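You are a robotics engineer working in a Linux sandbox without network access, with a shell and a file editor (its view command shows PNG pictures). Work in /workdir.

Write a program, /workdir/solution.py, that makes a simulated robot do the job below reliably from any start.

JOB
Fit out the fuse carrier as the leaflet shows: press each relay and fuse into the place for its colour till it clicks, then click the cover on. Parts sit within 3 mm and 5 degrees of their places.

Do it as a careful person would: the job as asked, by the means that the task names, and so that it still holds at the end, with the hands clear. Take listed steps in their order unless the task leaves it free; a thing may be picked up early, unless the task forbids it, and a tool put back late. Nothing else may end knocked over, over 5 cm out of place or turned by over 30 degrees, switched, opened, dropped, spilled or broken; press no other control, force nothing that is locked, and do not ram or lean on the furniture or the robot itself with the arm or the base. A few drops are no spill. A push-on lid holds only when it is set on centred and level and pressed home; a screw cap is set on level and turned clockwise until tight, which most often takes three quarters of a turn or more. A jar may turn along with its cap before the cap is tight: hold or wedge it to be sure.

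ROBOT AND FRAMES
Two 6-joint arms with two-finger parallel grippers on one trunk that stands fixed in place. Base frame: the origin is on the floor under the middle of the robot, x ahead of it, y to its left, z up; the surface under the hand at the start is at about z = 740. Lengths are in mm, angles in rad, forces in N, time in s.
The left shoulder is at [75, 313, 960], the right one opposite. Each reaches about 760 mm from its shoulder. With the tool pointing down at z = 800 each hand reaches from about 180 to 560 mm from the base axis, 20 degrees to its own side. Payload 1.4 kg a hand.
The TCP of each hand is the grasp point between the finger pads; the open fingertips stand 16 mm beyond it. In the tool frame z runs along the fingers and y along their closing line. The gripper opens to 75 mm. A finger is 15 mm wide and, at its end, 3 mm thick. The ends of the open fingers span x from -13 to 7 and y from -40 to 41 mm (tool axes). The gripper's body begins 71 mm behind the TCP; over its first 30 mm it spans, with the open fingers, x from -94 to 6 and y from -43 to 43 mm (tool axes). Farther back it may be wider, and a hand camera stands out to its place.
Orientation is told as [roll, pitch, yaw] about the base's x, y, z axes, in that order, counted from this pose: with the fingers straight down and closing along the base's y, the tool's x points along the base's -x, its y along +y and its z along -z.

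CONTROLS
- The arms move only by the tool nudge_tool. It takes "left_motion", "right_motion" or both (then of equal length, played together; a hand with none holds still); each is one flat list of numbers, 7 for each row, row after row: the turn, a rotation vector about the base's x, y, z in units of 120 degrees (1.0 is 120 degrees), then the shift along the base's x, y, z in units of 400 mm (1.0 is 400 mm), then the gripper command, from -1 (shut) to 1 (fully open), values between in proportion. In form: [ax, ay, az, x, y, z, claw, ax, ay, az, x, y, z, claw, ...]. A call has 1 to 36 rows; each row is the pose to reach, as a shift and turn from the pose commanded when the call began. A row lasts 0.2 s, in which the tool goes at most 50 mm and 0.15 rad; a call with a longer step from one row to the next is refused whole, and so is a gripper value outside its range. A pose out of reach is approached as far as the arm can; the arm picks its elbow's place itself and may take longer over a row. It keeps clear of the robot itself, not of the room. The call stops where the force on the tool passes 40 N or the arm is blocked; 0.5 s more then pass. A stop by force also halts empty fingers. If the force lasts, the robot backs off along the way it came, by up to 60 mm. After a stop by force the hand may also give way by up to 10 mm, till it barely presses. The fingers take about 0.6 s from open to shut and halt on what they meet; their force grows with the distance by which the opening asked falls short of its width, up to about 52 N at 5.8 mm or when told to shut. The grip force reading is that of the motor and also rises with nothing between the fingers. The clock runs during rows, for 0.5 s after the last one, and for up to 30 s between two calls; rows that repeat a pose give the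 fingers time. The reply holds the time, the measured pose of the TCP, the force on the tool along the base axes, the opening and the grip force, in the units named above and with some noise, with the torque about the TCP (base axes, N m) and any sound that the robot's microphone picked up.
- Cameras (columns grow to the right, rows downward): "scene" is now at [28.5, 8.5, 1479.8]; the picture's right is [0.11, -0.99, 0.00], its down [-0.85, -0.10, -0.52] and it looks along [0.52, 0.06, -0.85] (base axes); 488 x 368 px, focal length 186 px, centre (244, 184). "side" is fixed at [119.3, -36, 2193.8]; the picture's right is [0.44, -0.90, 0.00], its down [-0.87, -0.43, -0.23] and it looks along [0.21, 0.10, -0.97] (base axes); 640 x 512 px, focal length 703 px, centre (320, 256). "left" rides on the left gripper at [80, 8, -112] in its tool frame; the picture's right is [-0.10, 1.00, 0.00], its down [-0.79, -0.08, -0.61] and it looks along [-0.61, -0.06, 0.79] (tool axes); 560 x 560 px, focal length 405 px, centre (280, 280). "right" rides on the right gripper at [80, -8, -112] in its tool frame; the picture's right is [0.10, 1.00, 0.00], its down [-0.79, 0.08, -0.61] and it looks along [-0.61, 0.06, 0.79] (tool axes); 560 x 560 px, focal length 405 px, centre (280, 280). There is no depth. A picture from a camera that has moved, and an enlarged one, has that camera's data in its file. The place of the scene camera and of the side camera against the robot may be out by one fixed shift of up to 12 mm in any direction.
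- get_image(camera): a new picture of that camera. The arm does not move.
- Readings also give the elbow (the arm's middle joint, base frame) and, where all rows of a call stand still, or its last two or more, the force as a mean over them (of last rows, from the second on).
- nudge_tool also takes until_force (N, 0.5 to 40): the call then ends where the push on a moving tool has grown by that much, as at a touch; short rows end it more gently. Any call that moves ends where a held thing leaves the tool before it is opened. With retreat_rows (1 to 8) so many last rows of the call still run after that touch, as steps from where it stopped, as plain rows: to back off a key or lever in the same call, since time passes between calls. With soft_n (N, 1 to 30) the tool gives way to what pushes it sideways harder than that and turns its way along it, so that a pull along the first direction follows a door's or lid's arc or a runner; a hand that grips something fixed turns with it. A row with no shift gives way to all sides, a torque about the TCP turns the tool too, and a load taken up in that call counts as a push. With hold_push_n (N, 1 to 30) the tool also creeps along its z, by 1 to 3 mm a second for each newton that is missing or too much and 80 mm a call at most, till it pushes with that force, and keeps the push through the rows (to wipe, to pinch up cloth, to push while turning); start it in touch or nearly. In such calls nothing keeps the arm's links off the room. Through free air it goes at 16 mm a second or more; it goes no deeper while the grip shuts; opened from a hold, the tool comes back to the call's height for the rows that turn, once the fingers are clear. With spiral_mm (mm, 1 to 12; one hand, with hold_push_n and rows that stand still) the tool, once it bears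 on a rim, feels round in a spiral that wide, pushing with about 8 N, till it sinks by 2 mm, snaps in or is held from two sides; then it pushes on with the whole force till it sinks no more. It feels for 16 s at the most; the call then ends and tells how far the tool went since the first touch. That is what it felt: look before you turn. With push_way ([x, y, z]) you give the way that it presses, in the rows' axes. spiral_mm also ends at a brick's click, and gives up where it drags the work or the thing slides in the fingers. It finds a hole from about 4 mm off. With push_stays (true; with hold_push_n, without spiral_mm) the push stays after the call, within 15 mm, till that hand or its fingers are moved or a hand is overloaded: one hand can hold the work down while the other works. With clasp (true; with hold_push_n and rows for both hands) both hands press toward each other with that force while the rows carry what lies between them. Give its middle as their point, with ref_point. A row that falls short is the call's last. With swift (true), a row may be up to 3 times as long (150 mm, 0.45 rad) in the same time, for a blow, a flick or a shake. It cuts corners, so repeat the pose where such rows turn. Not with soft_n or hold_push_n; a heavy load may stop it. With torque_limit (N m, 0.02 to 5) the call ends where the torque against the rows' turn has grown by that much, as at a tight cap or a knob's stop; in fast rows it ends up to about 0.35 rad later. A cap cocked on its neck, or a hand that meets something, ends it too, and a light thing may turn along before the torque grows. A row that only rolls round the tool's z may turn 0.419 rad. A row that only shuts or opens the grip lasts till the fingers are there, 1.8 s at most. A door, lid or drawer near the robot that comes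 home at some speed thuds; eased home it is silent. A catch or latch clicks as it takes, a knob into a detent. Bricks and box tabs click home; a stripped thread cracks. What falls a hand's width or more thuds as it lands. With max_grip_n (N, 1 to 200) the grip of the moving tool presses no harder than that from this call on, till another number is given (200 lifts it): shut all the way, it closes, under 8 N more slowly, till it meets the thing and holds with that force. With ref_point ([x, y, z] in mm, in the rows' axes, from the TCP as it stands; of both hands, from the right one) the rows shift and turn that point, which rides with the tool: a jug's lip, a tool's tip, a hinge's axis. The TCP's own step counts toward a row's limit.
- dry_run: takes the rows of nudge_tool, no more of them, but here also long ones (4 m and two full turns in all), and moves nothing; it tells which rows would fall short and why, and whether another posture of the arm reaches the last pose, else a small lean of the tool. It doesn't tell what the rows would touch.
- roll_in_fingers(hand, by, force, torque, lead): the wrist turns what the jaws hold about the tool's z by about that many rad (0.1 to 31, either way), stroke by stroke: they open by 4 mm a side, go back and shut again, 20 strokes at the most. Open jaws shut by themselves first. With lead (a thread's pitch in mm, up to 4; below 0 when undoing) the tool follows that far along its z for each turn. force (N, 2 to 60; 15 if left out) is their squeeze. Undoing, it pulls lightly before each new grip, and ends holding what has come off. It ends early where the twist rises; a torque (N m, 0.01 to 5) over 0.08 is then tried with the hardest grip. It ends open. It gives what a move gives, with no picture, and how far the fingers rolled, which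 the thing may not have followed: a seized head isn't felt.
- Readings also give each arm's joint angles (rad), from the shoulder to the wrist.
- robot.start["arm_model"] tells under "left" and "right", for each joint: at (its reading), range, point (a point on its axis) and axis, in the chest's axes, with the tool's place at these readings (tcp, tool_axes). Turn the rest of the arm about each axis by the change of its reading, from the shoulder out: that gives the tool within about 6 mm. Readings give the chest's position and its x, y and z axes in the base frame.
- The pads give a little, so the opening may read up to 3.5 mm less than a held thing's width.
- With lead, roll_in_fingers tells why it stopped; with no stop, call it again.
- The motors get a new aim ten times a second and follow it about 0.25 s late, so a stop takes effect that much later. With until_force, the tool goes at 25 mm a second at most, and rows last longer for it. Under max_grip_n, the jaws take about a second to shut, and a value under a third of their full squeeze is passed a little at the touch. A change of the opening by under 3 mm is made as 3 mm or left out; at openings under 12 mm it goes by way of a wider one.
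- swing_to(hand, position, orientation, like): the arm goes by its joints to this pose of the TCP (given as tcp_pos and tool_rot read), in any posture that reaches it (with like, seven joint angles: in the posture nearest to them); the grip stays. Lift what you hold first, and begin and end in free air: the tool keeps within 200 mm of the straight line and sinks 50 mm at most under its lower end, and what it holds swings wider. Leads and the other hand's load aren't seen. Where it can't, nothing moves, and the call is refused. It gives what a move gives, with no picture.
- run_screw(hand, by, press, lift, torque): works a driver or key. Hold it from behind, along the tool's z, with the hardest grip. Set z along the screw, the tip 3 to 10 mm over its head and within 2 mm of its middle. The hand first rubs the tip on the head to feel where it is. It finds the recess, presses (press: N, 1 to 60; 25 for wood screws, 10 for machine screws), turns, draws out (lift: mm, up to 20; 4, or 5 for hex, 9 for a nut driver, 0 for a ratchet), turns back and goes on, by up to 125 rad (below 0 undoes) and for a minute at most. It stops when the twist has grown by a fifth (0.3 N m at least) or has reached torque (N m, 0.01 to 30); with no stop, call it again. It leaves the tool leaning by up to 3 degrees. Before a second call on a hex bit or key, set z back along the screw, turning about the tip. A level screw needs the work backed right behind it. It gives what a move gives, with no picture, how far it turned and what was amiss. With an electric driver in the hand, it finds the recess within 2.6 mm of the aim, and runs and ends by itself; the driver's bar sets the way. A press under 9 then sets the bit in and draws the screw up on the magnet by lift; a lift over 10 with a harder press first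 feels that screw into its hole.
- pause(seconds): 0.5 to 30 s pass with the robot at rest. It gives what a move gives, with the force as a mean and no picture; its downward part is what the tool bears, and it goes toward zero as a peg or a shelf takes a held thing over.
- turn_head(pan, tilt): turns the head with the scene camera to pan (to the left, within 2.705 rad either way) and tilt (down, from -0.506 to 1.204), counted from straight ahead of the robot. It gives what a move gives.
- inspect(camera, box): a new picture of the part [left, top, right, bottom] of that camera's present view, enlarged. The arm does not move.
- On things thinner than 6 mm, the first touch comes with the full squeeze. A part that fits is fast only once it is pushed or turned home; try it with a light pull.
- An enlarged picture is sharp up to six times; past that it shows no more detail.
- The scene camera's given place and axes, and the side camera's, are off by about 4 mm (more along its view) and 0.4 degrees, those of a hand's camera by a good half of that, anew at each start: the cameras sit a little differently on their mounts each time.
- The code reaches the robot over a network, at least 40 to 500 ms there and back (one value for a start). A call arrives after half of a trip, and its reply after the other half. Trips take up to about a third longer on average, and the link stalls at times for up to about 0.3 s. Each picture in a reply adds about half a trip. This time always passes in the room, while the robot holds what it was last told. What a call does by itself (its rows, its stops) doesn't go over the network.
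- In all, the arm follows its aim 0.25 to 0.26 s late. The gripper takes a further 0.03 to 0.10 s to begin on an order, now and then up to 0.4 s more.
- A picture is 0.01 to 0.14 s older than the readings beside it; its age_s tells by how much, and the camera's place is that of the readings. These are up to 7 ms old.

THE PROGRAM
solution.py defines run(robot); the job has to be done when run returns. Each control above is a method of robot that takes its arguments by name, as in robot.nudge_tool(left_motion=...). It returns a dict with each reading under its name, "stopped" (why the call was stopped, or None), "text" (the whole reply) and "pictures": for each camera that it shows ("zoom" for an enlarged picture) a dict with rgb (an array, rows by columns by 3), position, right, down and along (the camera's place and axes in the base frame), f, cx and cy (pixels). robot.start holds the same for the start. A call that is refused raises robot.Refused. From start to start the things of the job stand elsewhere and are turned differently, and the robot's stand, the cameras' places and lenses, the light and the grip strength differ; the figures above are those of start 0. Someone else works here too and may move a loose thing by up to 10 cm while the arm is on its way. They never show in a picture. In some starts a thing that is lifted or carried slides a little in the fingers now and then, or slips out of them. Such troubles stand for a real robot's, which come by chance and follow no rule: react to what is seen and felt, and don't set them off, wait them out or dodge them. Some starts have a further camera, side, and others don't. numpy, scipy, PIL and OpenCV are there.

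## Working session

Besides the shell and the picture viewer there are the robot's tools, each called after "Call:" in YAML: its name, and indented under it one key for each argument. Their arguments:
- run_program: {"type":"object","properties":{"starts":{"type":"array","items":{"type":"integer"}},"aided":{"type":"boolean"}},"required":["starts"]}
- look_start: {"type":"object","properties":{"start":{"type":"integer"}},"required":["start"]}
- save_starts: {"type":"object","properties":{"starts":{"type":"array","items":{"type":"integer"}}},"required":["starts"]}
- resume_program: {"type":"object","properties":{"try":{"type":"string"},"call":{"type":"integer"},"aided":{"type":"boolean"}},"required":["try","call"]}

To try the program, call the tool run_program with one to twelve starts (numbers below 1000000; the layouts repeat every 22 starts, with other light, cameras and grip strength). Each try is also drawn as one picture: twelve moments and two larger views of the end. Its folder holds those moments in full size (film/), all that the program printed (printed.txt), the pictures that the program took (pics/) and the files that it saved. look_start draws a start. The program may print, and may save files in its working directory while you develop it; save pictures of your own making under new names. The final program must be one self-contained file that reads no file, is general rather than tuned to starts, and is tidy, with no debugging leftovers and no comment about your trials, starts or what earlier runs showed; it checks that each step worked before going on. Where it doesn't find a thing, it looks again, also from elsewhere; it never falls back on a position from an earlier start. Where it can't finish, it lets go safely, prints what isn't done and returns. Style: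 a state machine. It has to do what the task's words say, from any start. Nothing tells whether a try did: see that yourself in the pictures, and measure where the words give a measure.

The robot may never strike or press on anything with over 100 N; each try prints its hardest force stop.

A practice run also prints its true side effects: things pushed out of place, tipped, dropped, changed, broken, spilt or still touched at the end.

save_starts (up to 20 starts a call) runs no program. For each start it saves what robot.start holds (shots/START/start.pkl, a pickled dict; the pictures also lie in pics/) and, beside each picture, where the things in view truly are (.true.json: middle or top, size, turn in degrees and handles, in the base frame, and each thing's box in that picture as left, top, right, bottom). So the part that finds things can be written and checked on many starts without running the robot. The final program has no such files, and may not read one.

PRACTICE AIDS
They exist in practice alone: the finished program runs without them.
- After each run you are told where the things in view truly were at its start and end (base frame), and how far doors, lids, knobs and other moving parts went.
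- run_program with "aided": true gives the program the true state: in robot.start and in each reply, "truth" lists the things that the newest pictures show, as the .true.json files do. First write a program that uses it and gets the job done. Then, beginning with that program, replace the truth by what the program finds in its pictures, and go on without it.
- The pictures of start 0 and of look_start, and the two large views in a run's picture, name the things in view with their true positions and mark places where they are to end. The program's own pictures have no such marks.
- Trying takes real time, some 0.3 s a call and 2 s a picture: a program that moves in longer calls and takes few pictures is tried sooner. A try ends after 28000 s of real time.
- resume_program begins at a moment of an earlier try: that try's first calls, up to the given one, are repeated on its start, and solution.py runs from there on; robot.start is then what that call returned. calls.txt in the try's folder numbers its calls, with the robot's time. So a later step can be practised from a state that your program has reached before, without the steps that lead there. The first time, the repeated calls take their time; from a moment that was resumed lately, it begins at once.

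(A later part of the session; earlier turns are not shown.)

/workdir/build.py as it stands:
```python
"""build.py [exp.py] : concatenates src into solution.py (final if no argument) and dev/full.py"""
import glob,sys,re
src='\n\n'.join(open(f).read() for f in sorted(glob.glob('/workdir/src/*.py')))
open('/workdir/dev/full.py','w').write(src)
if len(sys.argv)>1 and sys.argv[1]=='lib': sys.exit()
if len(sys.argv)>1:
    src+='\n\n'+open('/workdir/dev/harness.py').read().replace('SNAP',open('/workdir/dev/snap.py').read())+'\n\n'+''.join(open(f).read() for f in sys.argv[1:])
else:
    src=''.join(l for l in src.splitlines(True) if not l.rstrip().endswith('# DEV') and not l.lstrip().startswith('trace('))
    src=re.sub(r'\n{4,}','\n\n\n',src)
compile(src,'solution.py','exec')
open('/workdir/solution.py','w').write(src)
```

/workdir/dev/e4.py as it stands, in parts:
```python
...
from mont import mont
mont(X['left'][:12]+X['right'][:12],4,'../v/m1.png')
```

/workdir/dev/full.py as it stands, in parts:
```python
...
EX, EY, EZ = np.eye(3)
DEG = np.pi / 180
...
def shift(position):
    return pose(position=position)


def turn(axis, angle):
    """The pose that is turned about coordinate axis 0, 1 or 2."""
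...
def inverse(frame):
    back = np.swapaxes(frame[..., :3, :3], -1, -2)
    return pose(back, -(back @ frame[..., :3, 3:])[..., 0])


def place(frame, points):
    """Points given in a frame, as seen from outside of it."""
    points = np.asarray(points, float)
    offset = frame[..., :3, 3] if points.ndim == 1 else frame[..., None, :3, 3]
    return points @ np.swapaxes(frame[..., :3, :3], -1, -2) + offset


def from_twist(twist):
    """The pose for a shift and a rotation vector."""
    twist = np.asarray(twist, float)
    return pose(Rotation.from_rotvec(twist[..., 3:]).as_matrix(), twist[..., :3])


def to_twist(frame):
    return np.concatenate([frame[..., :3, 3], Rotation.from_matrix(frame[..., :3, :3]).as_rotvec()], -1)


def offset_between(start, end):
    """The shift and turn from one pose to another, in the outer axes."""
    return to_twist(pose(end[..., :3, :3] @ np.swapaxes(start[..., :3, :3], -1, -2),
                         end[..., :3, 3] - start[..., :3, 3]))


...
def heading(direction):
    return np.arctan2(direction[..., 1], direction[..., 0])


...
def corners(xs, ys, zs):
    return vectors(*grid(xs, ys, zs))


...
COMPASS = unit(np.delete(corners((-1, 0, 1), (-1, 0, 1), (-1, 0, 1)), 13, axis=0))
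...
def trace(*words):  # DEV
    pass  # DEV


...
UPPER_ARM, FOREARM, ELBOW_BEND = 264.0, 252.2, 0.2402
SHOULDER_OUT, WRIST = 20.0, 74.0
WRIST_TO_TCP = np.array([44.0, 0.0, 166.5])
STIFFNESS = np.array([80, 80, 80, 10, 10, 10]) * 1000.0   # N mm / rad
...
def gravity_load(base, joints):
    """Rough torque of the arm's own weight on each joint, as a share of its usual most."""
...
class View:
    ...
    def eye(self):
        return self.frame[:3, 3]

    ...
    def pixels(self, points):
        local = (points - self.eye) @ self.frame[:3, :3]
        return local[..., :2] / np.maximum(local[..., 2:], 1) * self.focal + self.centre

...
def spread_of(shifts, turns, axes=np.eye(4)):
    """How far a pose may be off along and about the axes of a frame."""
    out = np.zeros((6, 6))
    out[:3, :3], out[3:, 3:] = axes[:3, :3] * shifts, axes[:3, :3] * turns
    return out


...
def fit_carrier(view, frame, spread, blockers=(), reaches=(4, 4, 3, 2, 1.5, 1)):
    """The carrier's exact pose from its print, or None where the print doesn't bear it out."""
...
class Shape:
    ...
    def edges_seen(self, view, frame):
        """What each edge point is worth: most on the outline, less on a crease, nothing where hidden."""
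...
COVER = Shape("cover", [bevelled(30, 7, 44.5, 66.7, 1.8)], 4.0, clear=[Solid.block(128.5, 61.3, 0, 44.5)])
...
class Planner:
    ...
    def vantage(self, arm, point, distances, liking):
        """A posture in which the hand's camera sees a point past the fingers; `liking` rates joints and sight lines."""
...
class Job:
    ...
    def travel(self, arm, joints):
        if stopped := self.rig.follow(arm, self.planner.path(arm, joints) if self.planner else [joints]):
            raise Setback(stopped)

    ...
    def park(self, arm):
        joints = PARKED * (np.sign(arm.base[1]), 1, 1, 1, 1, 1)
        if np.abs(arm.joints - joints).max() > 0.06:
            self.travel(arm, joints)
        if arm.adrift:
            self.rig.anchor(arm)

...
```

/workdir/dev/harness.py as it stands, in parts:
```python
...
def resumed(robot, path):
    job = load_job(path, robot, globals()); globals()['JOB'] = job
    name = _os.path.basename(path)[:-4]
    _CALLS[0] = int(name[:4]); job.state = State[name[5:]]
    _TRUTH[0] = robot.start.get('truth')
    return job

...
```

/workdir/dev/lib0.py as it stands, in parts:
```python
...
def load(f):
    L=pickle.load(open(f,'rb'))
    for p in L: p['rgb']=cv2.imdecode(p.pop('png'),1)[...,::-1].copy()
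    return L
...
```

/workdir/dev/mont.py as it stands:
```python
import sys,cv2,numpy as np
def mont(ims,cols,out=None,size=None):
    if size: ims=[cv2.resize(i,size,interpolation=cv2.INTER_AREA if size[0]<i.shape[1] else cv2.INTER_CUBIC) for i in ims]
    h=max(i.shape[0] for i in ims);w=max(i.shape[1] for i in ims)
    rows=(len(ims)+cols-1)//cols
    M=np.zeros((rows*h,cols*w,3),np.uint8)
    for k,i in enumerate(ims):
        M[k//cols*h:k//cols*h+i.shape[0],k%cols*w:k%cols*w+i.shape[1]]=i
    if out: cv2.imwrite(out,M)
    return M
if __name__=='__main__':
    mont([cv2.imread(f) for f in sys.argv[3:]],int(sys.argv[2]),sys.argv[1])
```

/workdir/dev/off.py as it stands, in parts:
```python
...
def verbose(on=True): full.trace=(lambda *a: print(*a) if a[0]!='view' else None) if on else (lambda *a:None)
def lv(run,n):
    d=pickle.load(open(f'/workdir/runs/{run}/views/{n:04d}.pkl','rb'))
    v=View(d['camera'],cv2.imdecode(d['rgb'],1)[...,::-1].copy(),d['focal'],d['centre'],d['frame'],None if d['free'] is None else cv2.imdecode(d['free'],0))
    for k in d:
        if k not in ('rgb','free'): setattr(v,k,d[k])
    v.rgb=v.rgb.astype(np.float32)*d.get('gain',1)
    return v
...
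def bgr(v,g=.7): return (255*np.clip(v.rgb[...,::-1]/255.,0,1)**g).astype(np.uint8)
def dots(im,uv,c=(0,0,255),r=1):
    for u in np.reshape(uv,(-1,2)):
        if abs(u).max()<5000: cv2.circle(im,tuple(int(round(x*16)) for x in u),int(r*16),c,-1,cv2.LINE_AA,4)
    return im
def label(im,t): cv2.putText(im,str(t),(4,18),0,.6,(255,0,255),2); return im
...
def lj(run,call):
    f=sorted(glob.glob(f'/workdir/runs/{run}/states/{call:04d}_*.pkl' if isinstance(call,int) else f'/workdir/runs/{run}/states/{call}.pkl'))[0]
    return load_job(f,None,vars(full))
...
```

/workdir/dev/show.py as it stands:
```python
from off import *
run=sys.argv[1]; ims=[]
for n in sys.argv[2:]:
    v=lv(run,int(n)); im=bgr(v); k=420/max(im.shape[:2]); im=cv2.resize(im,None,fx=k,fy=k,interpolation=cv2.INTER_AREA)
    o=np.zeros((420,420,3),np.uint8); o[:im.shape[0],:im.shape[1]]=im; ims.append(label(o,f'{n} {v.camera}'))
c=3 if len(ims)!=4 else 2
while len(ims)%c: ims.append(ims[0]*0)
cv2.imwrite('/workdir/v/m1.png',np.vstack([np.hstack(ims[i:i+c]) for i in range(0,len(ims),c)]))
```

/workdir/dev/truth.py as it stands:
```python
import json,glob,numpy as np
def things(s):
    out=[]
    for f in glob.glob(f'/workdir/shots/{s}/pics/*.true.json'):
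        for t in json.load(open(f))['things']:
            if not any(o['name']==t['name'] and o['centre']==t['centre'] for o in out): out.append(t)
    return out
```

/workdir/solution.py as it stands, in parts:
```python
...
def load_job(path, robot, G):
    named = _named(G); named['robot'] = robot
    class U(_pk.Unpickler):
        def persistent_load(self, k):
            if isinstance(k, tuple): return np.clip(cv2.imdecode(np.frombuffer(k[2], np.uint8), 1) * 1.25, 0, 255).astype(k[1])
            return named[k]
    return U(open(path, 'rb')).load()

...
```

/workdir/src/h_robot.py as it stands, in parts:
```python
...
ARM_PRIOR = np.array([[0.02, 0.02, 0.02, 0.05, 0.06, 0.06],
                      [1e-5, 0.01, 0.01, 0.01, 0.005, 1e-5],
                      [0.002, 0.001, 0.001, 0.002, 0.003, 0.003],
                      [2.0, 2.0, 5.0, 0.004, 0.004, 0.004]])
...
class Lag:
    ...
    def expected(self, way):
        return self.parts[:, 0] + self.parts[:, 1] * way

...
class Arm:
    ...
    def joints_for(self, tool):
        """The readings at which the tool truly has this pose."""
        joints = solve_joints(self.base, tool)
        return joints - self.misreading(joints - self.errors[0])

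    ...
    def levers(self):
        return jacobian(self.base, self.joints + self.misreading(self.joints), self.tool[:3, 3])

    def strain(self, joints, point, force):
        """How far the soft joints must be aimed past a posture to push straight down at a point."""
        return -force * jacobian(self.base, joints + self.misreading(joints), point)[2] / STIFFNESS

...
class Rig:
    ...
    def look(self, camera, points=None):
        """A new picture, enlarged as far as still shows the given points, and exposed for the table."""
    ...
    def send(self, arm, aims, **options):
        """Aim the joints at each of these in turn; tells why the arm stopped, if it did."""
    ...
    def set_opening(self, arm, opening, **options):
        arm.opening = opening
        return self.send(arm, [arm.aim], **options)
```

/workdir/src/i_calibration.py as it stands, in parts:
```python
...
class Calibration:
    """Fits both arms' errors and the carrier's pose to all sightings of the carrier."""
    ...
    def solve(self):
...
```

View /workdir/v/m1.png

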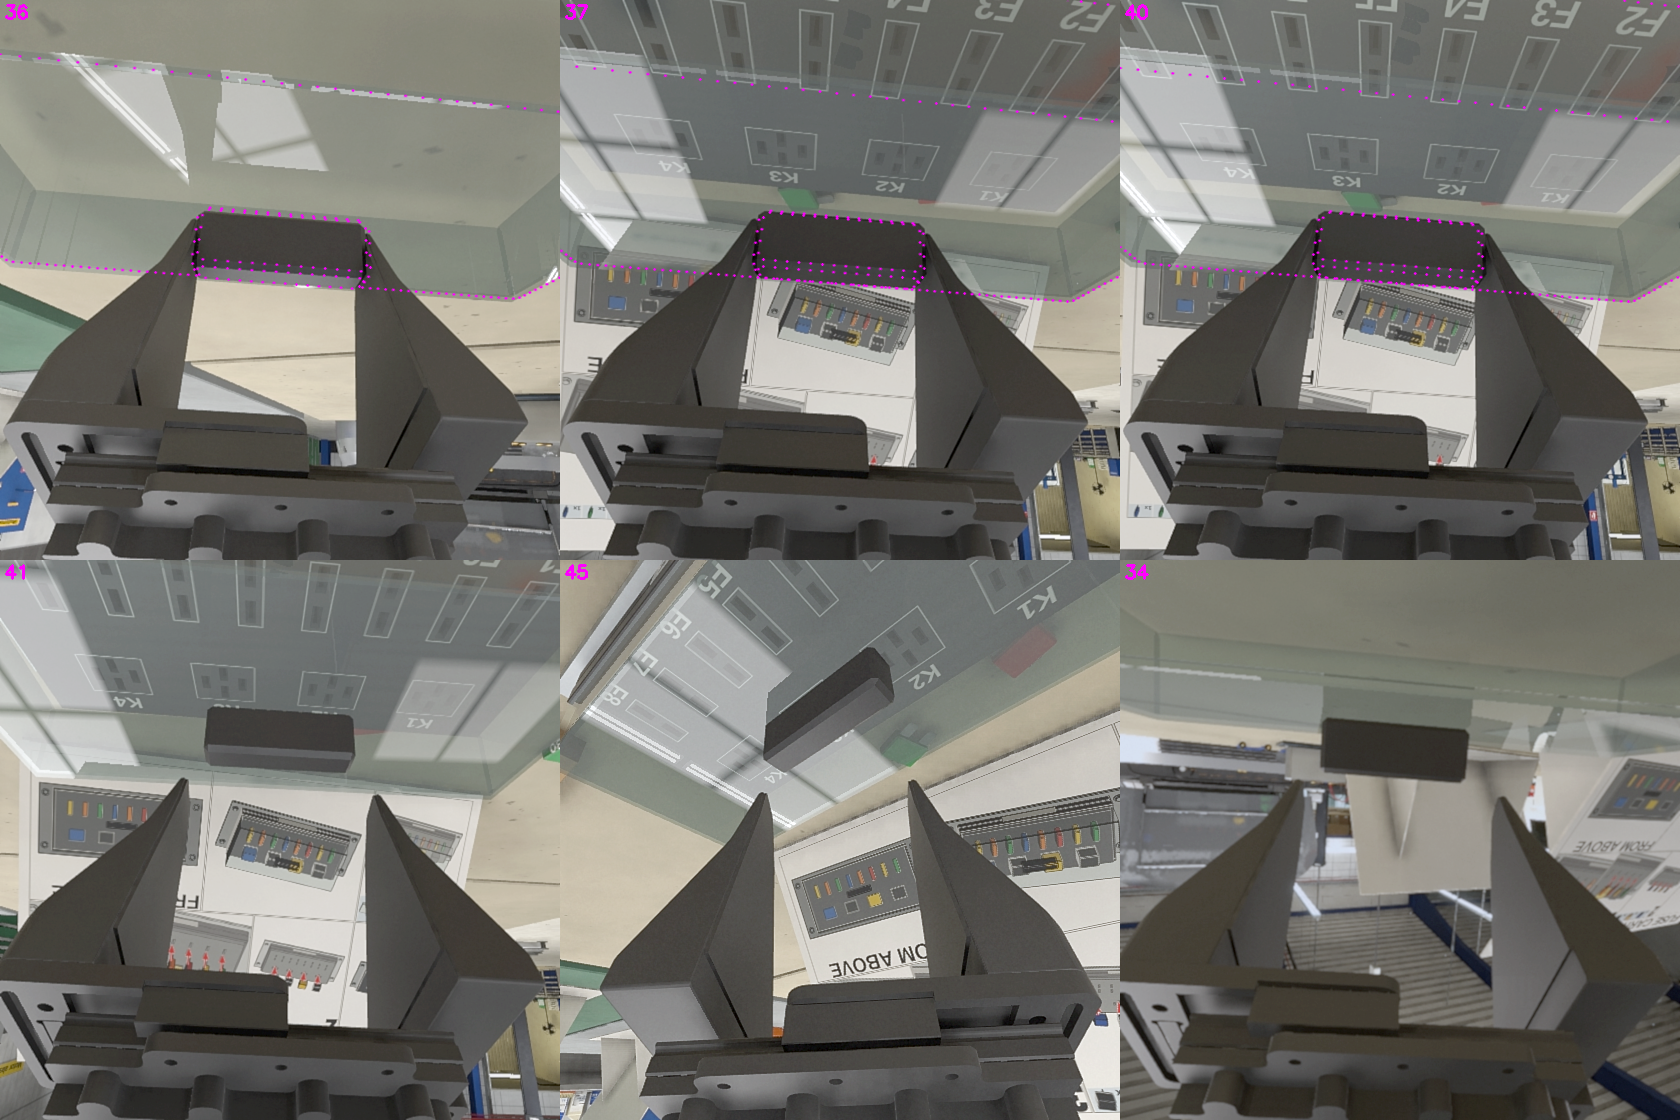

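```bash
cd /workdir; cat > dev/x5.py <<'E'
def run(robot):
    job = resumed(robot, '/workdir/runs/020_start4/states/0154_CHOOSE.pkl'); rig, sc = job.rig, job.scene
    for a in rig.arms: job.park(a)
    rig.look('scene', place(sc.carrier, corners((-170, 170), (-100, 100), (0, 60))))
    for arm in rig.arms:
        rig.set_opening(arm, 75.); ps = [arm.joints]
        for k in range(5):
            pt = place(sc.carrier, np.array([(0, 0, 30), (0, 0, 30), (0, 0, 30), (-120, -55, 0), (-120, 55, 0)][k]) * (np.sign(arm.base[1]), 1, 1))
            q = job.planner.vantage(arm, pt, (260, 330) if k < 3 else (200, 260), lambda j, s: cdist(j, np.array(ps)).min(1) + (k > 2) * 3 * s[:, 2])
            ps.append(q); job.travel(arm, q); rig.look(arm.name)
            rig.look(arm.name, (pt + 25 * EZ * (k < 3)) + 42 * COMPASS)
        job.park(arm)
E
python3 build.py dev/x5.py; cat dev/dims.py | head -50
```

```text
import sys; sys.path.insert(0,'/workdir/dev')
from off import *
r='012_start0'
def layers(v,g=.07): return np.log(v.rgb.astype(np.float32)+25)/g
def fit(vs,sh,T,reaches,spread,g=.07):
    E=T
    for re in reaches:
        ms=[match_edges(v,v.L,sh,T,re) for v in vs]; T=fit_pose(T,ms,.35*re,E,spread)
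    return T,sum((m.weights*(abs(m.misses(T))<.3*reaches[-1])).sum() for m in ms)/sum(m.worth.sum() for m in ms)
def gn(make,p,vs,Ts,reaches,fixed,pr=(1.,.01)):
    T0=list(Ts)
    for re in reaches:
        sh=make(*p); ms=[match_edges(v,v.L,sh,t,re) for v,t in zip(vs,Ts)]
        P=[make(*(p+np.eye(len(p))[k]*.003)).points for k in range(len(p))]
        D=[]
        for m in ms:
            d=np.array([(q[cdist(m.points,q).argmin(1)]-m.points)/.003 for q in P]); d[length(d)>4]=0; D.append(d)
        def res(x):
            dp=x[:len(p)]; out=[dp/np.where(np.isin(np.arange(len(p)),fixed),1e-4,1)]
            for m,t,t0,d,tw in zip(ms,Ts,T0,D,x[len(p):].reshape(-1,6)):
                e=replace(m,points=m.points+np.tensordot(dp,d,1)).misses(moved(t,tw))/(.3*re)
                out+=[np.sqrt(m.weights)*e/np.sqrt(1+e*e)**.8,offset_between(t0,moved(t,tw))/np.repeat(pr,3)]
            return np.concatenate(out)
        x=least_squares(res,np.zeros(len(p)+6*len(vs)),max_nfev=6,x_scale='jac').x
        p=p+x[:len(p)]; Ts=[moved(t,tw) for t,tw in zip(Ts,x[len(p):].reshape(-1,6))]
    return p,Ts
ims=[]
for make,ns,c,R0,p0,fixed in ((make_fuse,range(37,44),(349,92,744.5),turn(1,np.pi/2),[4.5,14.5,22,1.2,8.5,4.01,12.01],[1]),(make_relay,range(55,60),(549,-68,752),turn(0,np.pi/2),[14.5,11.5,28,1.2,15.001,12.01,2.5,3.15,11.01],[4]),(make_relay,range(48,55),(381,-81,752),turn(0,np.pi/2),[14.5,11.5,28,1.2,15.001,12.01,2.5,3.15,11.01],[4]),(make_cover,[36,64,65,66,67,68],(733,-187,773),np.eye(4),[30,6,45,1.2,67,128.5,61.5],[5])):
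    sh=make(); c=np.array(c,float); cov=make is make_cover
    vs=[lv(r,n).around(c,170 if cov else 32,2 if cov else 6) for n in ns]
    for v in vs: v.L=layers(v,.05 if cov else .07)
    mid=(sh.corners.min(0)+sh.corners.max(0))/2
    T,s=max((fit(vs,sh,shift(c+[0,0,2])@turn(2,y*DEG)@R0@shift(-mid),(5,4,3,2,1.5),spread_of(3,[.01,.01,.3])) for y in (range(0,360,20) if not cov else [15])),key=lambda a:a[1])
    print(sh.name,s,place(T,mid)-c)
    Ts=[T]*len(vs); p=np.array(p0,float)
    Ts=[fit([v],sh,T,np.array([3,2,1.5,1])*(2 if cov else 1),spread_of(.5,.003))[0] for v in vs]
    p,Ts=gn(make,p,vs,Ts,np.array([1,1,.7,.5,.5,.4,.4])*(3 if cov else 1),fixed)
    print(p,np.array([place(t,mid)-c for t in Ts]).T)
    for v,t in list(zip(vs,Ts))[:2]:
        im=cv2.resize(bgr(v),(480,480)); k=480/len(v.rgb); sh=make(*p)
        ims.append(dots(im,(v.pixels(place(t,sh.points[sh.edges_seen(v,t)>0]))+.5)*k-.5))

def make_car(tx,ty,bx,by,cz,lz,lx,ly,pz,px,py,h):
    return Shape('c',[Solid.around(np.vstack([corners((-tx,tx),(-ty,ty),0),corners((-bx,bx),(-by,by),(-cz,-lz))])),Solid.block(lx,ly,-pz,-lz),Solid.block(px,py,-h,-pz)],4.)
S,F,C,A=pickle.load(open(f'/workdir/runs/{r}/cal.pkl','rb')); C[:3,3]=474,145,779
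vs=[];Ts=[]
for n in [2]+list(range(5,23))+[60,61,63]:
    v=lv(r,n); T=fit_carrier(v,match_carrier(v,C,10),spread_of(30,.2),[Solid.block(1,1,0,1)])
    if T is not None: v.L=blur(layers(v),.6); vs.append(v);Ts.append(T)
p,Ts=gn(make_car,np.array([123,56.1,126.5,59.5,6,19,128.5,61.5,32,152.5,70.1,36]),vs,Ts,[3,3,2,2,1.5,1,1],[],(.02,.0002)); print(p)
```

Call:
resume_program:
  try: "020_start4"
  call: 154
  aided: true

```text
start 4: the program ran to its end; ended at 377 s after 36 calls; force stops 0; side effects: none; picture: runs/021_start4/film.png
truly, at the start (base frame, mm): blade fuse middle [599.0, 259.0, 744.0], turned 83.0 degrees; blade fuse middle [324.0, 180.0, 744.0], turned 88.0 degrees; blade fuse middle [582.0, 92.0, 744.0], turned -162.0 degrees; blade fuse middle [366.0, 127.0, 744.0], turned -102.0 degrees; blade fuse middle [344.0, 22.0, 744.0], turned -103.0 degrees; blade fuse middle [611.0, 5.0, 744.0], turned -68.0 degrees; blade fuse middle [383.0, 207.0, 744.0], turned 105.0 degrees; blade fuse middle [442.0, 180.0, 749.0], turned 92.0 degrees; relay middle [393.0, -70.0, 752.0], turned 9.0 degrees; relay middle [382.0, -284.0, 752.0], turned -143.0 degrees; relay middle [322.0, -408.0, 752.0], turned -95.0 degrees; relay middle [256.0, -164.0, 752.0], turned 16.0 degrees; fuse cover middle [634.0, -397.0, 773.0], turned -115.0 degrees; fuse rack middle [460.0, 287.0, 750.0], turned -88.0 degrees; relay rack middle [445.0, -284.0, 750.0], turned -88.0 degrees
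truly, at the end (base frame, mm): blade fuse middle [599.0, 259.0, 744.0], turned 83.0 degrees; blade fuse middle [324.0, 180.0, 744.0], turned 88.0 degrees; blade fuse middle [582.0, 92.0, 744.0], turned -162.0 degrees; blade fuse middle [366.0, 127.0, 744.0], turned -102.0 degrees; blade fuse middle [344.0, 22.0, 744.0], turned -103.0 degrees; blade fuse middle [611.0, 5.0, 744.0], turned -68.0 degrees; blade fuse middle [383.0, 207.0, 744.0], turned 105.0 degrees; blade fuse middle [442.0, 180.0, 749.0], turned 92.0 degrees; relay middle [392.0, -1.0, 752.0], turned 14.0 degrees; relay middle [382.0, -284.0, 752.0], turned -143.0 degrees; relay middle [322.0, -408.0, 752.0], turned -95.0 degrees; relay middle [256.0, -164.0, 752.0], turned 16.0 degrees; fuse cover middle [494.0, 18.0, 806.0], turned -88.0 degrees; relay rack middle [445.0, -284.0, 750.0], turned -88.0 degrees
```

```bash
cd /workdir/dev; python3 - <<'E'
from off import *
j=lj('020_start4','0154_CHOOSE'); C=j.scene.carrier; ims=[]; verbose()
for n in [1,3,9,11,19,21]:
    v=lv('021_start4',n); w=lv('021_start4',max(n-1,1)); c=fit_carrier(w,C,spread_of(4,.01)); c=C if c is None else c
    f=c@shift(-7.5*EZ)
    ims.append(label(dots(bgr(v),v.pixels(place(f,COVER.points[COVER.edges_seen(v,f)>0])),(255,0,255),.8),n))
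mont(ims,3,'../v/m1.png')
print([t for t in v.truth if 'cover' in t['name']])
E
```

```text
  carrier scene 375 484 [-0.14 -0.04  0.19  0.14 -0.05  0.05]
  carrier left 377 465 [-0.02 -1.23  0.28 -0.16  0.25  0.11]
  carrier left 30 484 [-2.8   1.44  1.62  0.5  -0.09 -0.27]
  carrier left 88 484 [-1.96 -6.37 -1.42  0.28 -0.08  0.04]
  carrier right 187 203 [ 0.79 -3.62 -2.35 -0.37  0.17 -0.67]
[{'name': 'fuse cover', 'centre': [494.0, 18.0, 806.0], 'size': [257.0, 123.0, 67.0], 'yaw': -88.0, 'tilt': 0, 'foot_top_z': [772.0, 839.0]}]
```

View /workdir/v/m1.png

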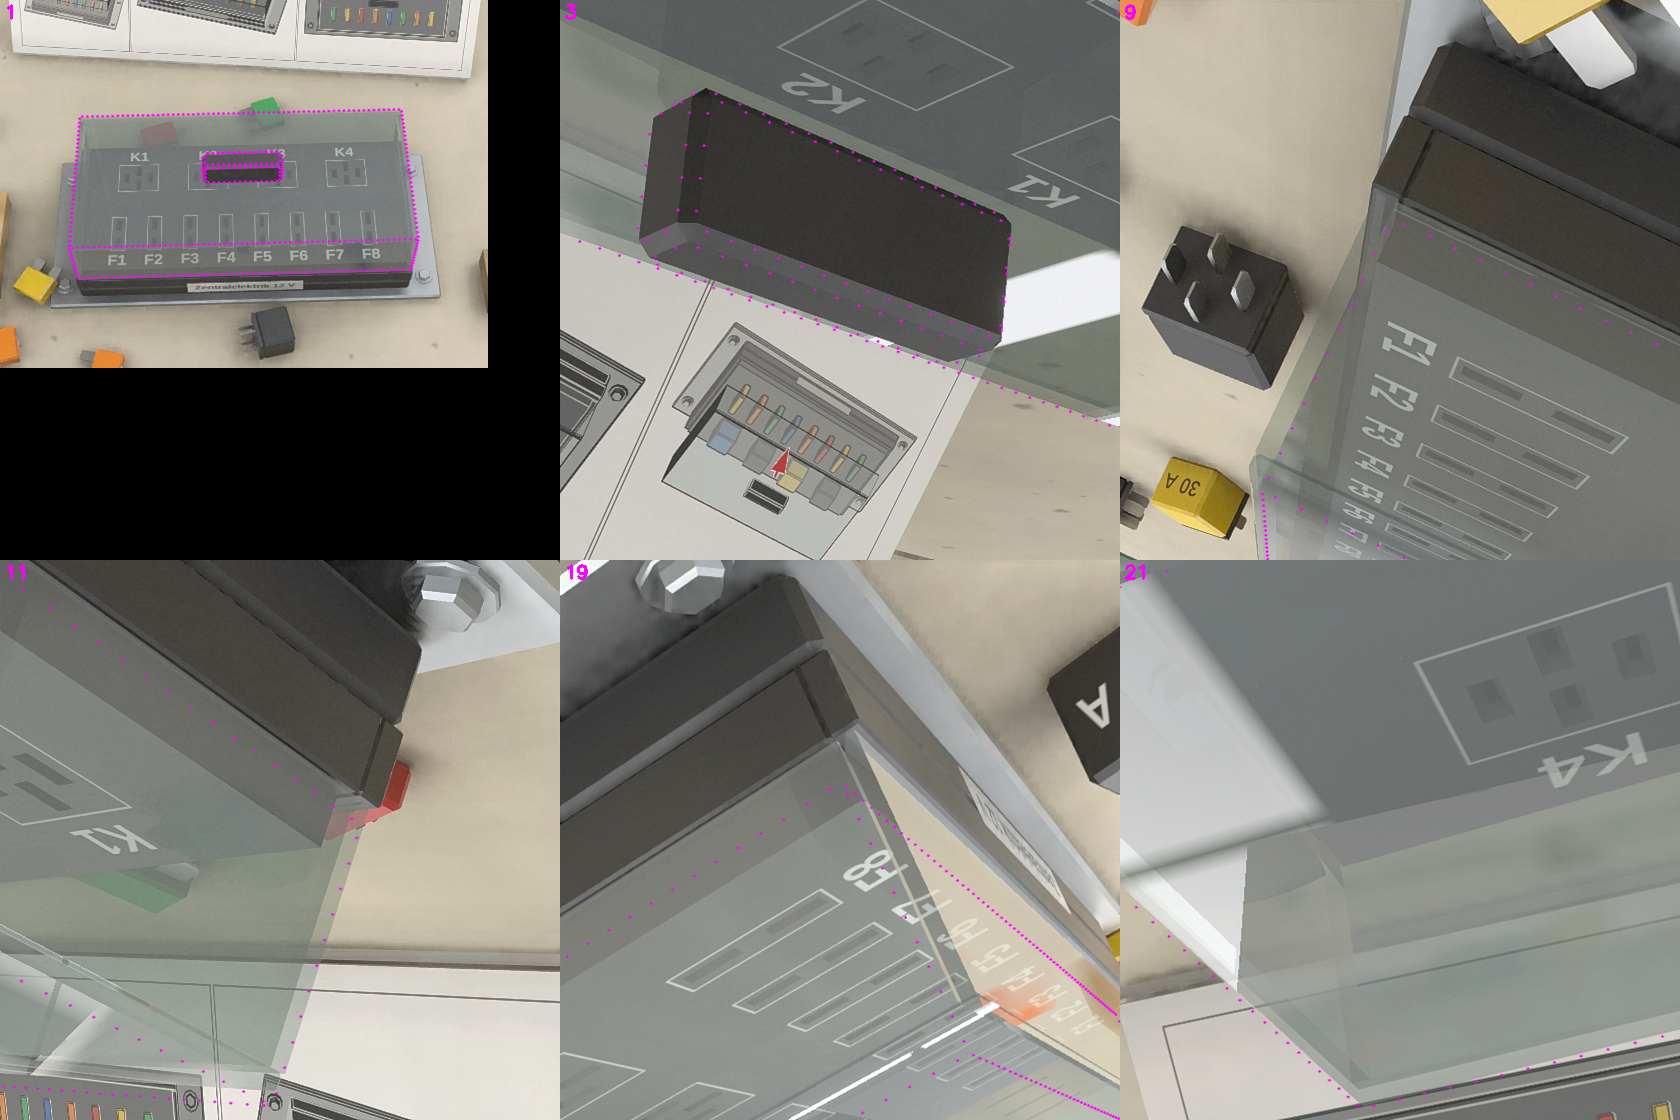

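```bash
cd /workdir; cat > dev/x5.py <<'E'
def cov(): return [(t['centre'], t['yaw'], t['tilt'], t['foot_top_z']) for t in _TRUTH[0] if 'cover' in t['name']]
def run(robot):
    job = resumed(robot, '/workdir/runs/020_start4/states/0122_PRESS.pkl'); rig, sc = job.rig, job.scene
    arm = job.holder; tool = job.seen @ inverse(arm.hold); point = job.seen[:3, 3]
    def look(): rig.look('scene', place(sc.carrier, corners((-170, 170), (-100, 100), (0, 60)))); trace(cov())
    look()
    st = arm.strain(arm.joints, point, 1.); goal = arm.joints_for(tool); trace('q', arm.joints, 'strain36', 36 * st); last = 0
    for f in (6, 12, 18, 24, 30, 36, 0):
        rig.send(arm, goal + arm.lag.expected(0) + np.outer(np.linspace(last, f, 5)[1:], st)); last = f
        trace(f, 'force', arm.force, 'torque', arm.torque / 1000, offset_between(tool, arm.tool) / [1, 1, 1, DEG, DEG, DEG], 'model', np.linalg.solve(arm.levers().T, -STIFFNESS * (arm.aim - arm.joints)) / [1,1,1,1e3,1e3,1e3])
        look()
E
python3 build.py dev/x5.py
```

```text
(no output)
```

Call:
resume_program:
  try: "020_start4"
  call: 122
  aided: true

```text
start 4: the program ran to its end; ended at 239 s after 15 calls; force stops 0; side effects: fuse cover is still touched; picture: runs/022_start4/film.png
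truly, at the start (base frame, mm): blade fuse middle [599.0, 259.0, 744.0], turned 83.0 degrees; blade fuse middle [324.0, 180.0, 744.0], turned 88.0 degrees; blade fuse middle [582.0, 92.0, 744.0], turned -162.0 degrees; blade fuse middle [366.0, 127.0, 744.0], turned -102.0 degrees; blade fuse middle [344.0, 22.0, 744.0], turned -103.0 degrees; blade fuse middle [611.0, 5.0, 744.0], turned -68.0 degrees; blade fuse middle [383.0, 207.0, 744.0], turned 105.0 degrees; blade fuse middle [442.0, 180.0, 749.0], turned 92.0 degrees; relay middle [393.0, -70.0, 752.0], turned 9.0 degrees; relay middle [382.0, -284.0, 752.0], turned -143.0 degrees; relay middle [322.0, -408.0, 752.0], turned -95.0 degrees; relay middle [256.0, -164.0, 752.0], turned 16.0 degrees; fuse cover middle [634.0, -397.0, 773.0], turned -115.0 degrees; fuse rack middle [460.0, 287.0, 750.0], turned -88.0 degrees; relay rack middle [445.0, -284.0, 750.0], turned -88.0 degrees
truly, at the end (base frame, mm): blade fuse middle [599.0, 259.0, 744.0], turned 83.0 degrees; blade fuse middle [324.0, 180.0, 744.0], turned 88.0 degrees; blade fuse middle [582.0, 92.0, 744.0], turned -162.0 degrees; blade fuse middle [366.0, 127.0, 744.0], turned -102.0 degrees; blade fuse middle [344.0, 22.0, 744.0], turned -103.0 degrees; blade fuse middle [611.0, 5.0, 744.0], turned -68.0 degrees; blade fuse middle [383.0, 207.0, 744.0], turned 105.0 degrees; blade fuse middle [442.0, 180.0, 749.0], turned 92.0 degrees; relay middle [392.0, -1.0, 752.0], turned 14.0 degrees; relay middle [382.0, -284.0, 752.0], turned -143.0 degrees; relay middle [322.0, -408.0, 752.0], turned -95.0 degrees; relay middle [256.0, -164.0, 752.0], turned 16.0 degrees; fuse cover middle [490.0, 18.0, 811.0], turned -89.0 degrees; leaflet middle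 [766.0, 18.0, 873.0], turned -94.0 degrees; fuse rack middle [460.0, 287.0, 750.0], turned -88.0 degrees; relay rack middle [445.0, -284.0, 750.0], turned -88.0 degrees
```

```bash
cd /workdir; cat runs/022_start4/log.txt; cd dev; python3 show.py 022_start4 1 7 8
```

```text
c123 v1 100s [([491.0, 19.0, 812.0], -89.0, 2, [775.0, 849.0])]
c123 v1 100s q [ 0.73 0.79 1.29 0.55 -0.34 0.67] strain36 [-0. 0.23 0.14 0.25 0.13 0.01]
c124 v1 101s 6 force [0. 0.1 2.8] torque [-0.02 -0.23 -0.07] [-1.15 1.82 2.35 0.18 -0.1 0.12] model [ 2.35 2.88 4.82 -0.67 0.66 -0.28]
c125 v2 102s [([491.0, 19.0, 812.0], -89.0, 2, [775.0, 849.0])]
c126 v2 103s 12 force [-2. 0.1 7.8] torque [ 0. -0.51 0.03] [-2.52 2.06 -0.48 0.23 0.31 0.19] model [ 1.95 2.7 9.96 -0.59 0.46 -0.23]
c127 v3 104s [([491.0, 19.0, 812.0], -89.0, 2, [774.0, 849.0])]
c128 v3 106s 18 force [-0.9 0.7 14.4] torque [-0.16 -0.44 0.07] [-4.87 1.56 -3.44 0.04 0.74 0.19] model [-0.51 1.11 14.85 -0.19 -0.27 -0.08]
c129 v4 106s [([491.0, 19.0, 811.0], -89.0, 3, [772.0, 849.0])]
c130 v4 107s 24 force [-2.1 -0.5 18. ] torque [ 0.08 -0.43 0.01] [-6.23 1.91 -5.86 -0.12 1.45 0.54] model [ 5.54 6.51 21.35 -1.39 1.22 -0.47]
c131 v5 108s [([491.0, 19.0, 811.0], -89.0, 3, [772.0, 850.0])]
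c132 v5 109s 30 force [ 0.5 1.4 24.8] torque [ 0. -0.39 0.04] [-8.68 1.52 -9.91 -0.26 1.92 0.66] model [ 2.82 4.25 25.84 -0.81 0.33 -0.24]
c133 v6 110s [([491.0, 19.0, 811.0], -89.0, 3, [772.0, 849.0])]
c134 v6 111s 36 force [-0.2 -0.7 27.8] torque [ 0.49 -0.57 0.18] [-13. 1.99 -17.75 0.27 3.51 1.02] model [ 3.35 3.15 29.69 -0.47 0.13 -0.05]
c135 v7 112s [([490.0, 18.0, 809.0], -89.0, 4, [772.0, 847.0])]
c136 v7 114s 0 force [-1.4 -0.6 -1.9] torque [0.04 0.02 0.02] [-4.02 0.92 1.57 0.05 0.64 0.39] model [-0.1 0.34 -1.07 -0.07 0.25 -0.05]
c137 v8 114s [([490.0, 18.0, 811.0], -89.0, 4, [772.0, 849.0])]
```

View /workdir/v/m1.png

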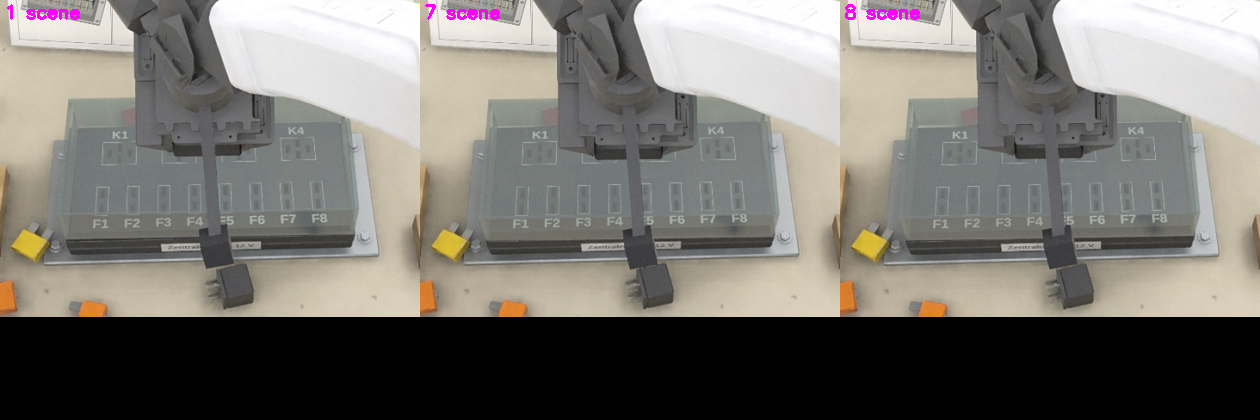

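```bash
cd /workdir/dev; cat > t_cal.py <<'E'
from off import *
import truth
R={'016_start0':(470.6,141.1),'019_start1':(516.3,-32.9),'019_start2':(474.9,193.1),'020_start4':(494,18),'020_start7':None}
J={r:load_job(sorted(glob.glob(f'/workdir/runs/{r}/states/*'))[2],None,vars(full)) for r in R}
def fk(base,q,geo):
    # geo: 7 x 6 twists inserted before each joint
    q=q.T; steps=[shift(base),shift(EX*SHOULDER_OUT),shift(EZ*UPPER_ARM),shift(EZ*FOREARM),shift(EZ*WRIST),np.eye(4)]
    rots=[turn(2,q[0]),turn(1,q[1]),turn(1,q[2]-ELBOW_BEND),turn(1,q[3]+ELBOW_BEND),turn(0,-q[4]),turn(2,q[5])]
    T=np.eye(4); G=from_twist(geo)
    for s,r,g in zip(steps,rots,G): T=T@s@g@r
    return T@shift(WRIST_TO_TCP)
def solve(j,cs,geo=np.zeros((6,6)),gain=0,sin=0,fix=None,prior=ARM_PRIOR,scale=0):
    cal=j.calibration; A=j.rig.arms; gi=np.flatnonzero(geo); n=24+len(gi)+6*(gain>0)+12*(sin>0)+(scale>0)
    D=[list(map(np.array,zip(*cal.sightings[a.name]))) for a in A]; L=[gravity_load(a.base,d[0]) for a,d in zip(A,D)]
    C0=cal.first_guess.copy()
    if fix is not None: C0[:2,3]=fix
    def car(x): c=x[:4]*cs; return C0@shift(c[:3])@turn(2,c[3])
    def res(x,raw=False):
        out=[x]; B=inverse(car(x)); M=[]
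        for a,(q,dr,seen),l,p in zip(A,D,L,x[4:].reshape(2,n)):
            e=p[:24].reshape(4,6)*prior; g=np.zeros(36); g[gi]=p[24:24+len(gi)]*geo.ravel()[gi]; k=24+len(gi)
            qq=q+e[0]+e[1]*l+e[2]*dr
            if gain: qq=qq+gain*p[k:k+6]*(q-q.mean(0)); k+=6
            if sin: qq=qq+sin*(p[k:k+6]*np.sin(2*q)+p[k+6:k+12]*np.cos(2*q)); k+=12
            if scale: seen=seen.copy(); seen[:,2,3]*=1+scale*p[k]
            m=a.drawn_mount@from_twist(e[3]); tw=to_twist(B@fk(a.base,qq,g.reshape(6,6))@m@seen); M.append(tw)
            out+=[(tw/Calibration.SIGHTING_SPREAD).ravel(),(place(m,cal.fingertips[a.name])-(7,0,14.2))/.25]
        return np.vstack(M) if raw else np.concatenate(out)
    s=least_squares(res,np.zeros(4+2*n),method='lm',xtol=1e-3,ftol=1e-3)
    ev=2*s.cost+np.linalg.slogdet(s.jac.T@s.jac)[1]
    return car(s.x),ev,res(s.x,True),s.x[4:].reshape(2,n)
if __name__=='__main__':
    for r,t in R.items():
        j=J[r]; g=j.calibration.first_guess; s0=pickle.load(open(f'/workdir/shots/{r.split("start")[1]}/start.pkl','rb'))
        print(r,'true',t,'head',g[:2,3],heading(g[:3,0])/DEG,'chest',s0['chest position'],[a.base for a in j.rig.arms])
    z=np.zeros((6,6)); base=z.copy(); base[0,:3]=3; tilt=z.copy(); tilt[0,3:5]=.005; link=z.copy(); link[2:5,2]=2; al=np.tile([1,1,1,.003,.003,.003],(6,1))
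    for name,k in dict(old=dict(cs=[15,15,1,.03]),tight={},base=dict(geo=base),tilt=dict(geo=tilt),link=dict(geo=link),gain=dict(gain=.01),sin=dict(sin=.004),scale=dict(scale=.01),all=dict(geo=al)).items():
        o=[]
        for r,t in R.items():
            C,ev,M,_=solve(J[r],**{'cs':[6,6,1,.01],**k}); o.append(f'{(C[:2,3]-(t or 0)).round(1)} {heading(C[:3,0])/DEG:.1f} ev{ev:.0f} {M[:,:3].std():.2f}')
        print(name,' | '.join(o))
E
python3 t_cal.py | sed 's/array//g'
```

```text
016_start0 true (470.6, 141.1) head [465.98 135.65] -75.73414636328857 chest [0.0, 0.1, 960.0] [([ 60.09, 300.08, 960.  ]), ([  59.91, -299.92,  960.  ])]
019_start1 true (516.3, -32.9) head [515.26 -24.8 ] -85.86693955991588 chest [0.0, 0.0, 959.8] [([ 60. , 300. , 959.8]), ([  60. , -300. ,  959.8])]
019_start2 true (474.9, 193.1) head [474.15 196.52] -84.24475107742461 chest [-0.0, -0.0, 960.1] [([ 59.97, 300.01, 960.1 ]), ([  60.03, -299.99,  960.1 ])]
020_start4 true (494, 18) head [493.98  16.3 ] -88.3622833954073 chest [0.1, -0.0, 960.0] [([ 60.1, 300. , 960. ]), ([  60.1, -300. ,  960. ])]
020_start7 true None head [530.19 -10.24] -75.23861318964651 chest [-0.1, 0.0, 959.9] [([ 59.87, 300.01, 959.9 ]), ([  59.93, -299.99,  959.9 ])]
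old [3.4 2.6] -75.6 ev347 0.57 | [-2.8  4.1] -85.5 ev6447 5.38 | [6.9 8. ] -83.6 ev6536 5.09 | [  2.7 -18. ] -89.7 ev6695 5.23 | [524.3  -5.5] -75.5 ev325 0.60
tight [3.4 2.6] -75.6 ev344 0.57 | [-2.8  4.1] -85.5 ev6442 5.38 | [6.9 7.8] -83.6 ev6533 5.09 | [  2.8 -17.6] -89.6 ev6700 5.23 | [524.4  -5.6] -75.5 ev321 0.60
base [2.8 2.6] -75.5 ev321 0.51 | [-2.9  1.5] -85.8 ev6378 5.34 | [7.3 5.6] -83.9 ev6529 5.09 | [  1.4 -11.8] -89.0 ev6506 5.12 | [525.1  -6. ] -75.5 ev326 0.59
tilt [2.6 2.7] -75.7 ev287 0.38 | [-3.3  4.6] -85.1 ev6316 5.34 | [7.2 6.4] -83.6 ev6288 4.96 | [  2.3 -18.3] -89.4 ev6284 5.04 | [523.8  -5.4] -75.5 ev295 0.51
link [4.2 5.5] -75.4 ev336 0.53 | [-3.5  1.1] -85.7 ev6421 5.37 | [10.2  7. ] -83.7 ev6448 5.03 | [-8.6 -6.6] -88.7 ev5773 4.84 | [524.8  -5.8] -75.5 ev328 0.59
gain [3.7 2. ] -75.7 ev373 0.56 | [-3.   4.2] -85.5 ev6348 5.31 | [6.9 6.9] -83.7 ev6175 4.86 | [  3.4 -20.3] -89.9 ev6235 4.98 | [523.8  -5.5] -75.5 ev350 0.59
sin [3.5 2.3] -75.7 ev367 0.54 | [-3.7  3.6] -85.5 ev6093 5.15 | [4.7 9.4] -83.5 ev6140 4.86 | [  4.6 -22.3] -90.0 ev5625 4.55 | [523.8  -5.5] -75.5 ev341 0.54
scale [3.6 2.5] -75.7 ev346 0.57 | [-2.5  4. ] -85.5 ev6424 5.37 | [ 3.8 10.1] -83.4 ev6164 4.98 | [  2.9 -17.7] -89.6 ev6693 5.23 | [524.4  -5.7] -75.5 ev324 0.59
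all [3.1 4.4] -75.5 ev300 0.33 | [-4.7  1.4] -85.7 ev4780 4.29 | [1.7 8.8] -83.2 ev5931 4.72 | [-11.8  -7.9] -88.0 ev4394 3.94 | [524.3  -6.4] -75.6 ev312 0.46
```

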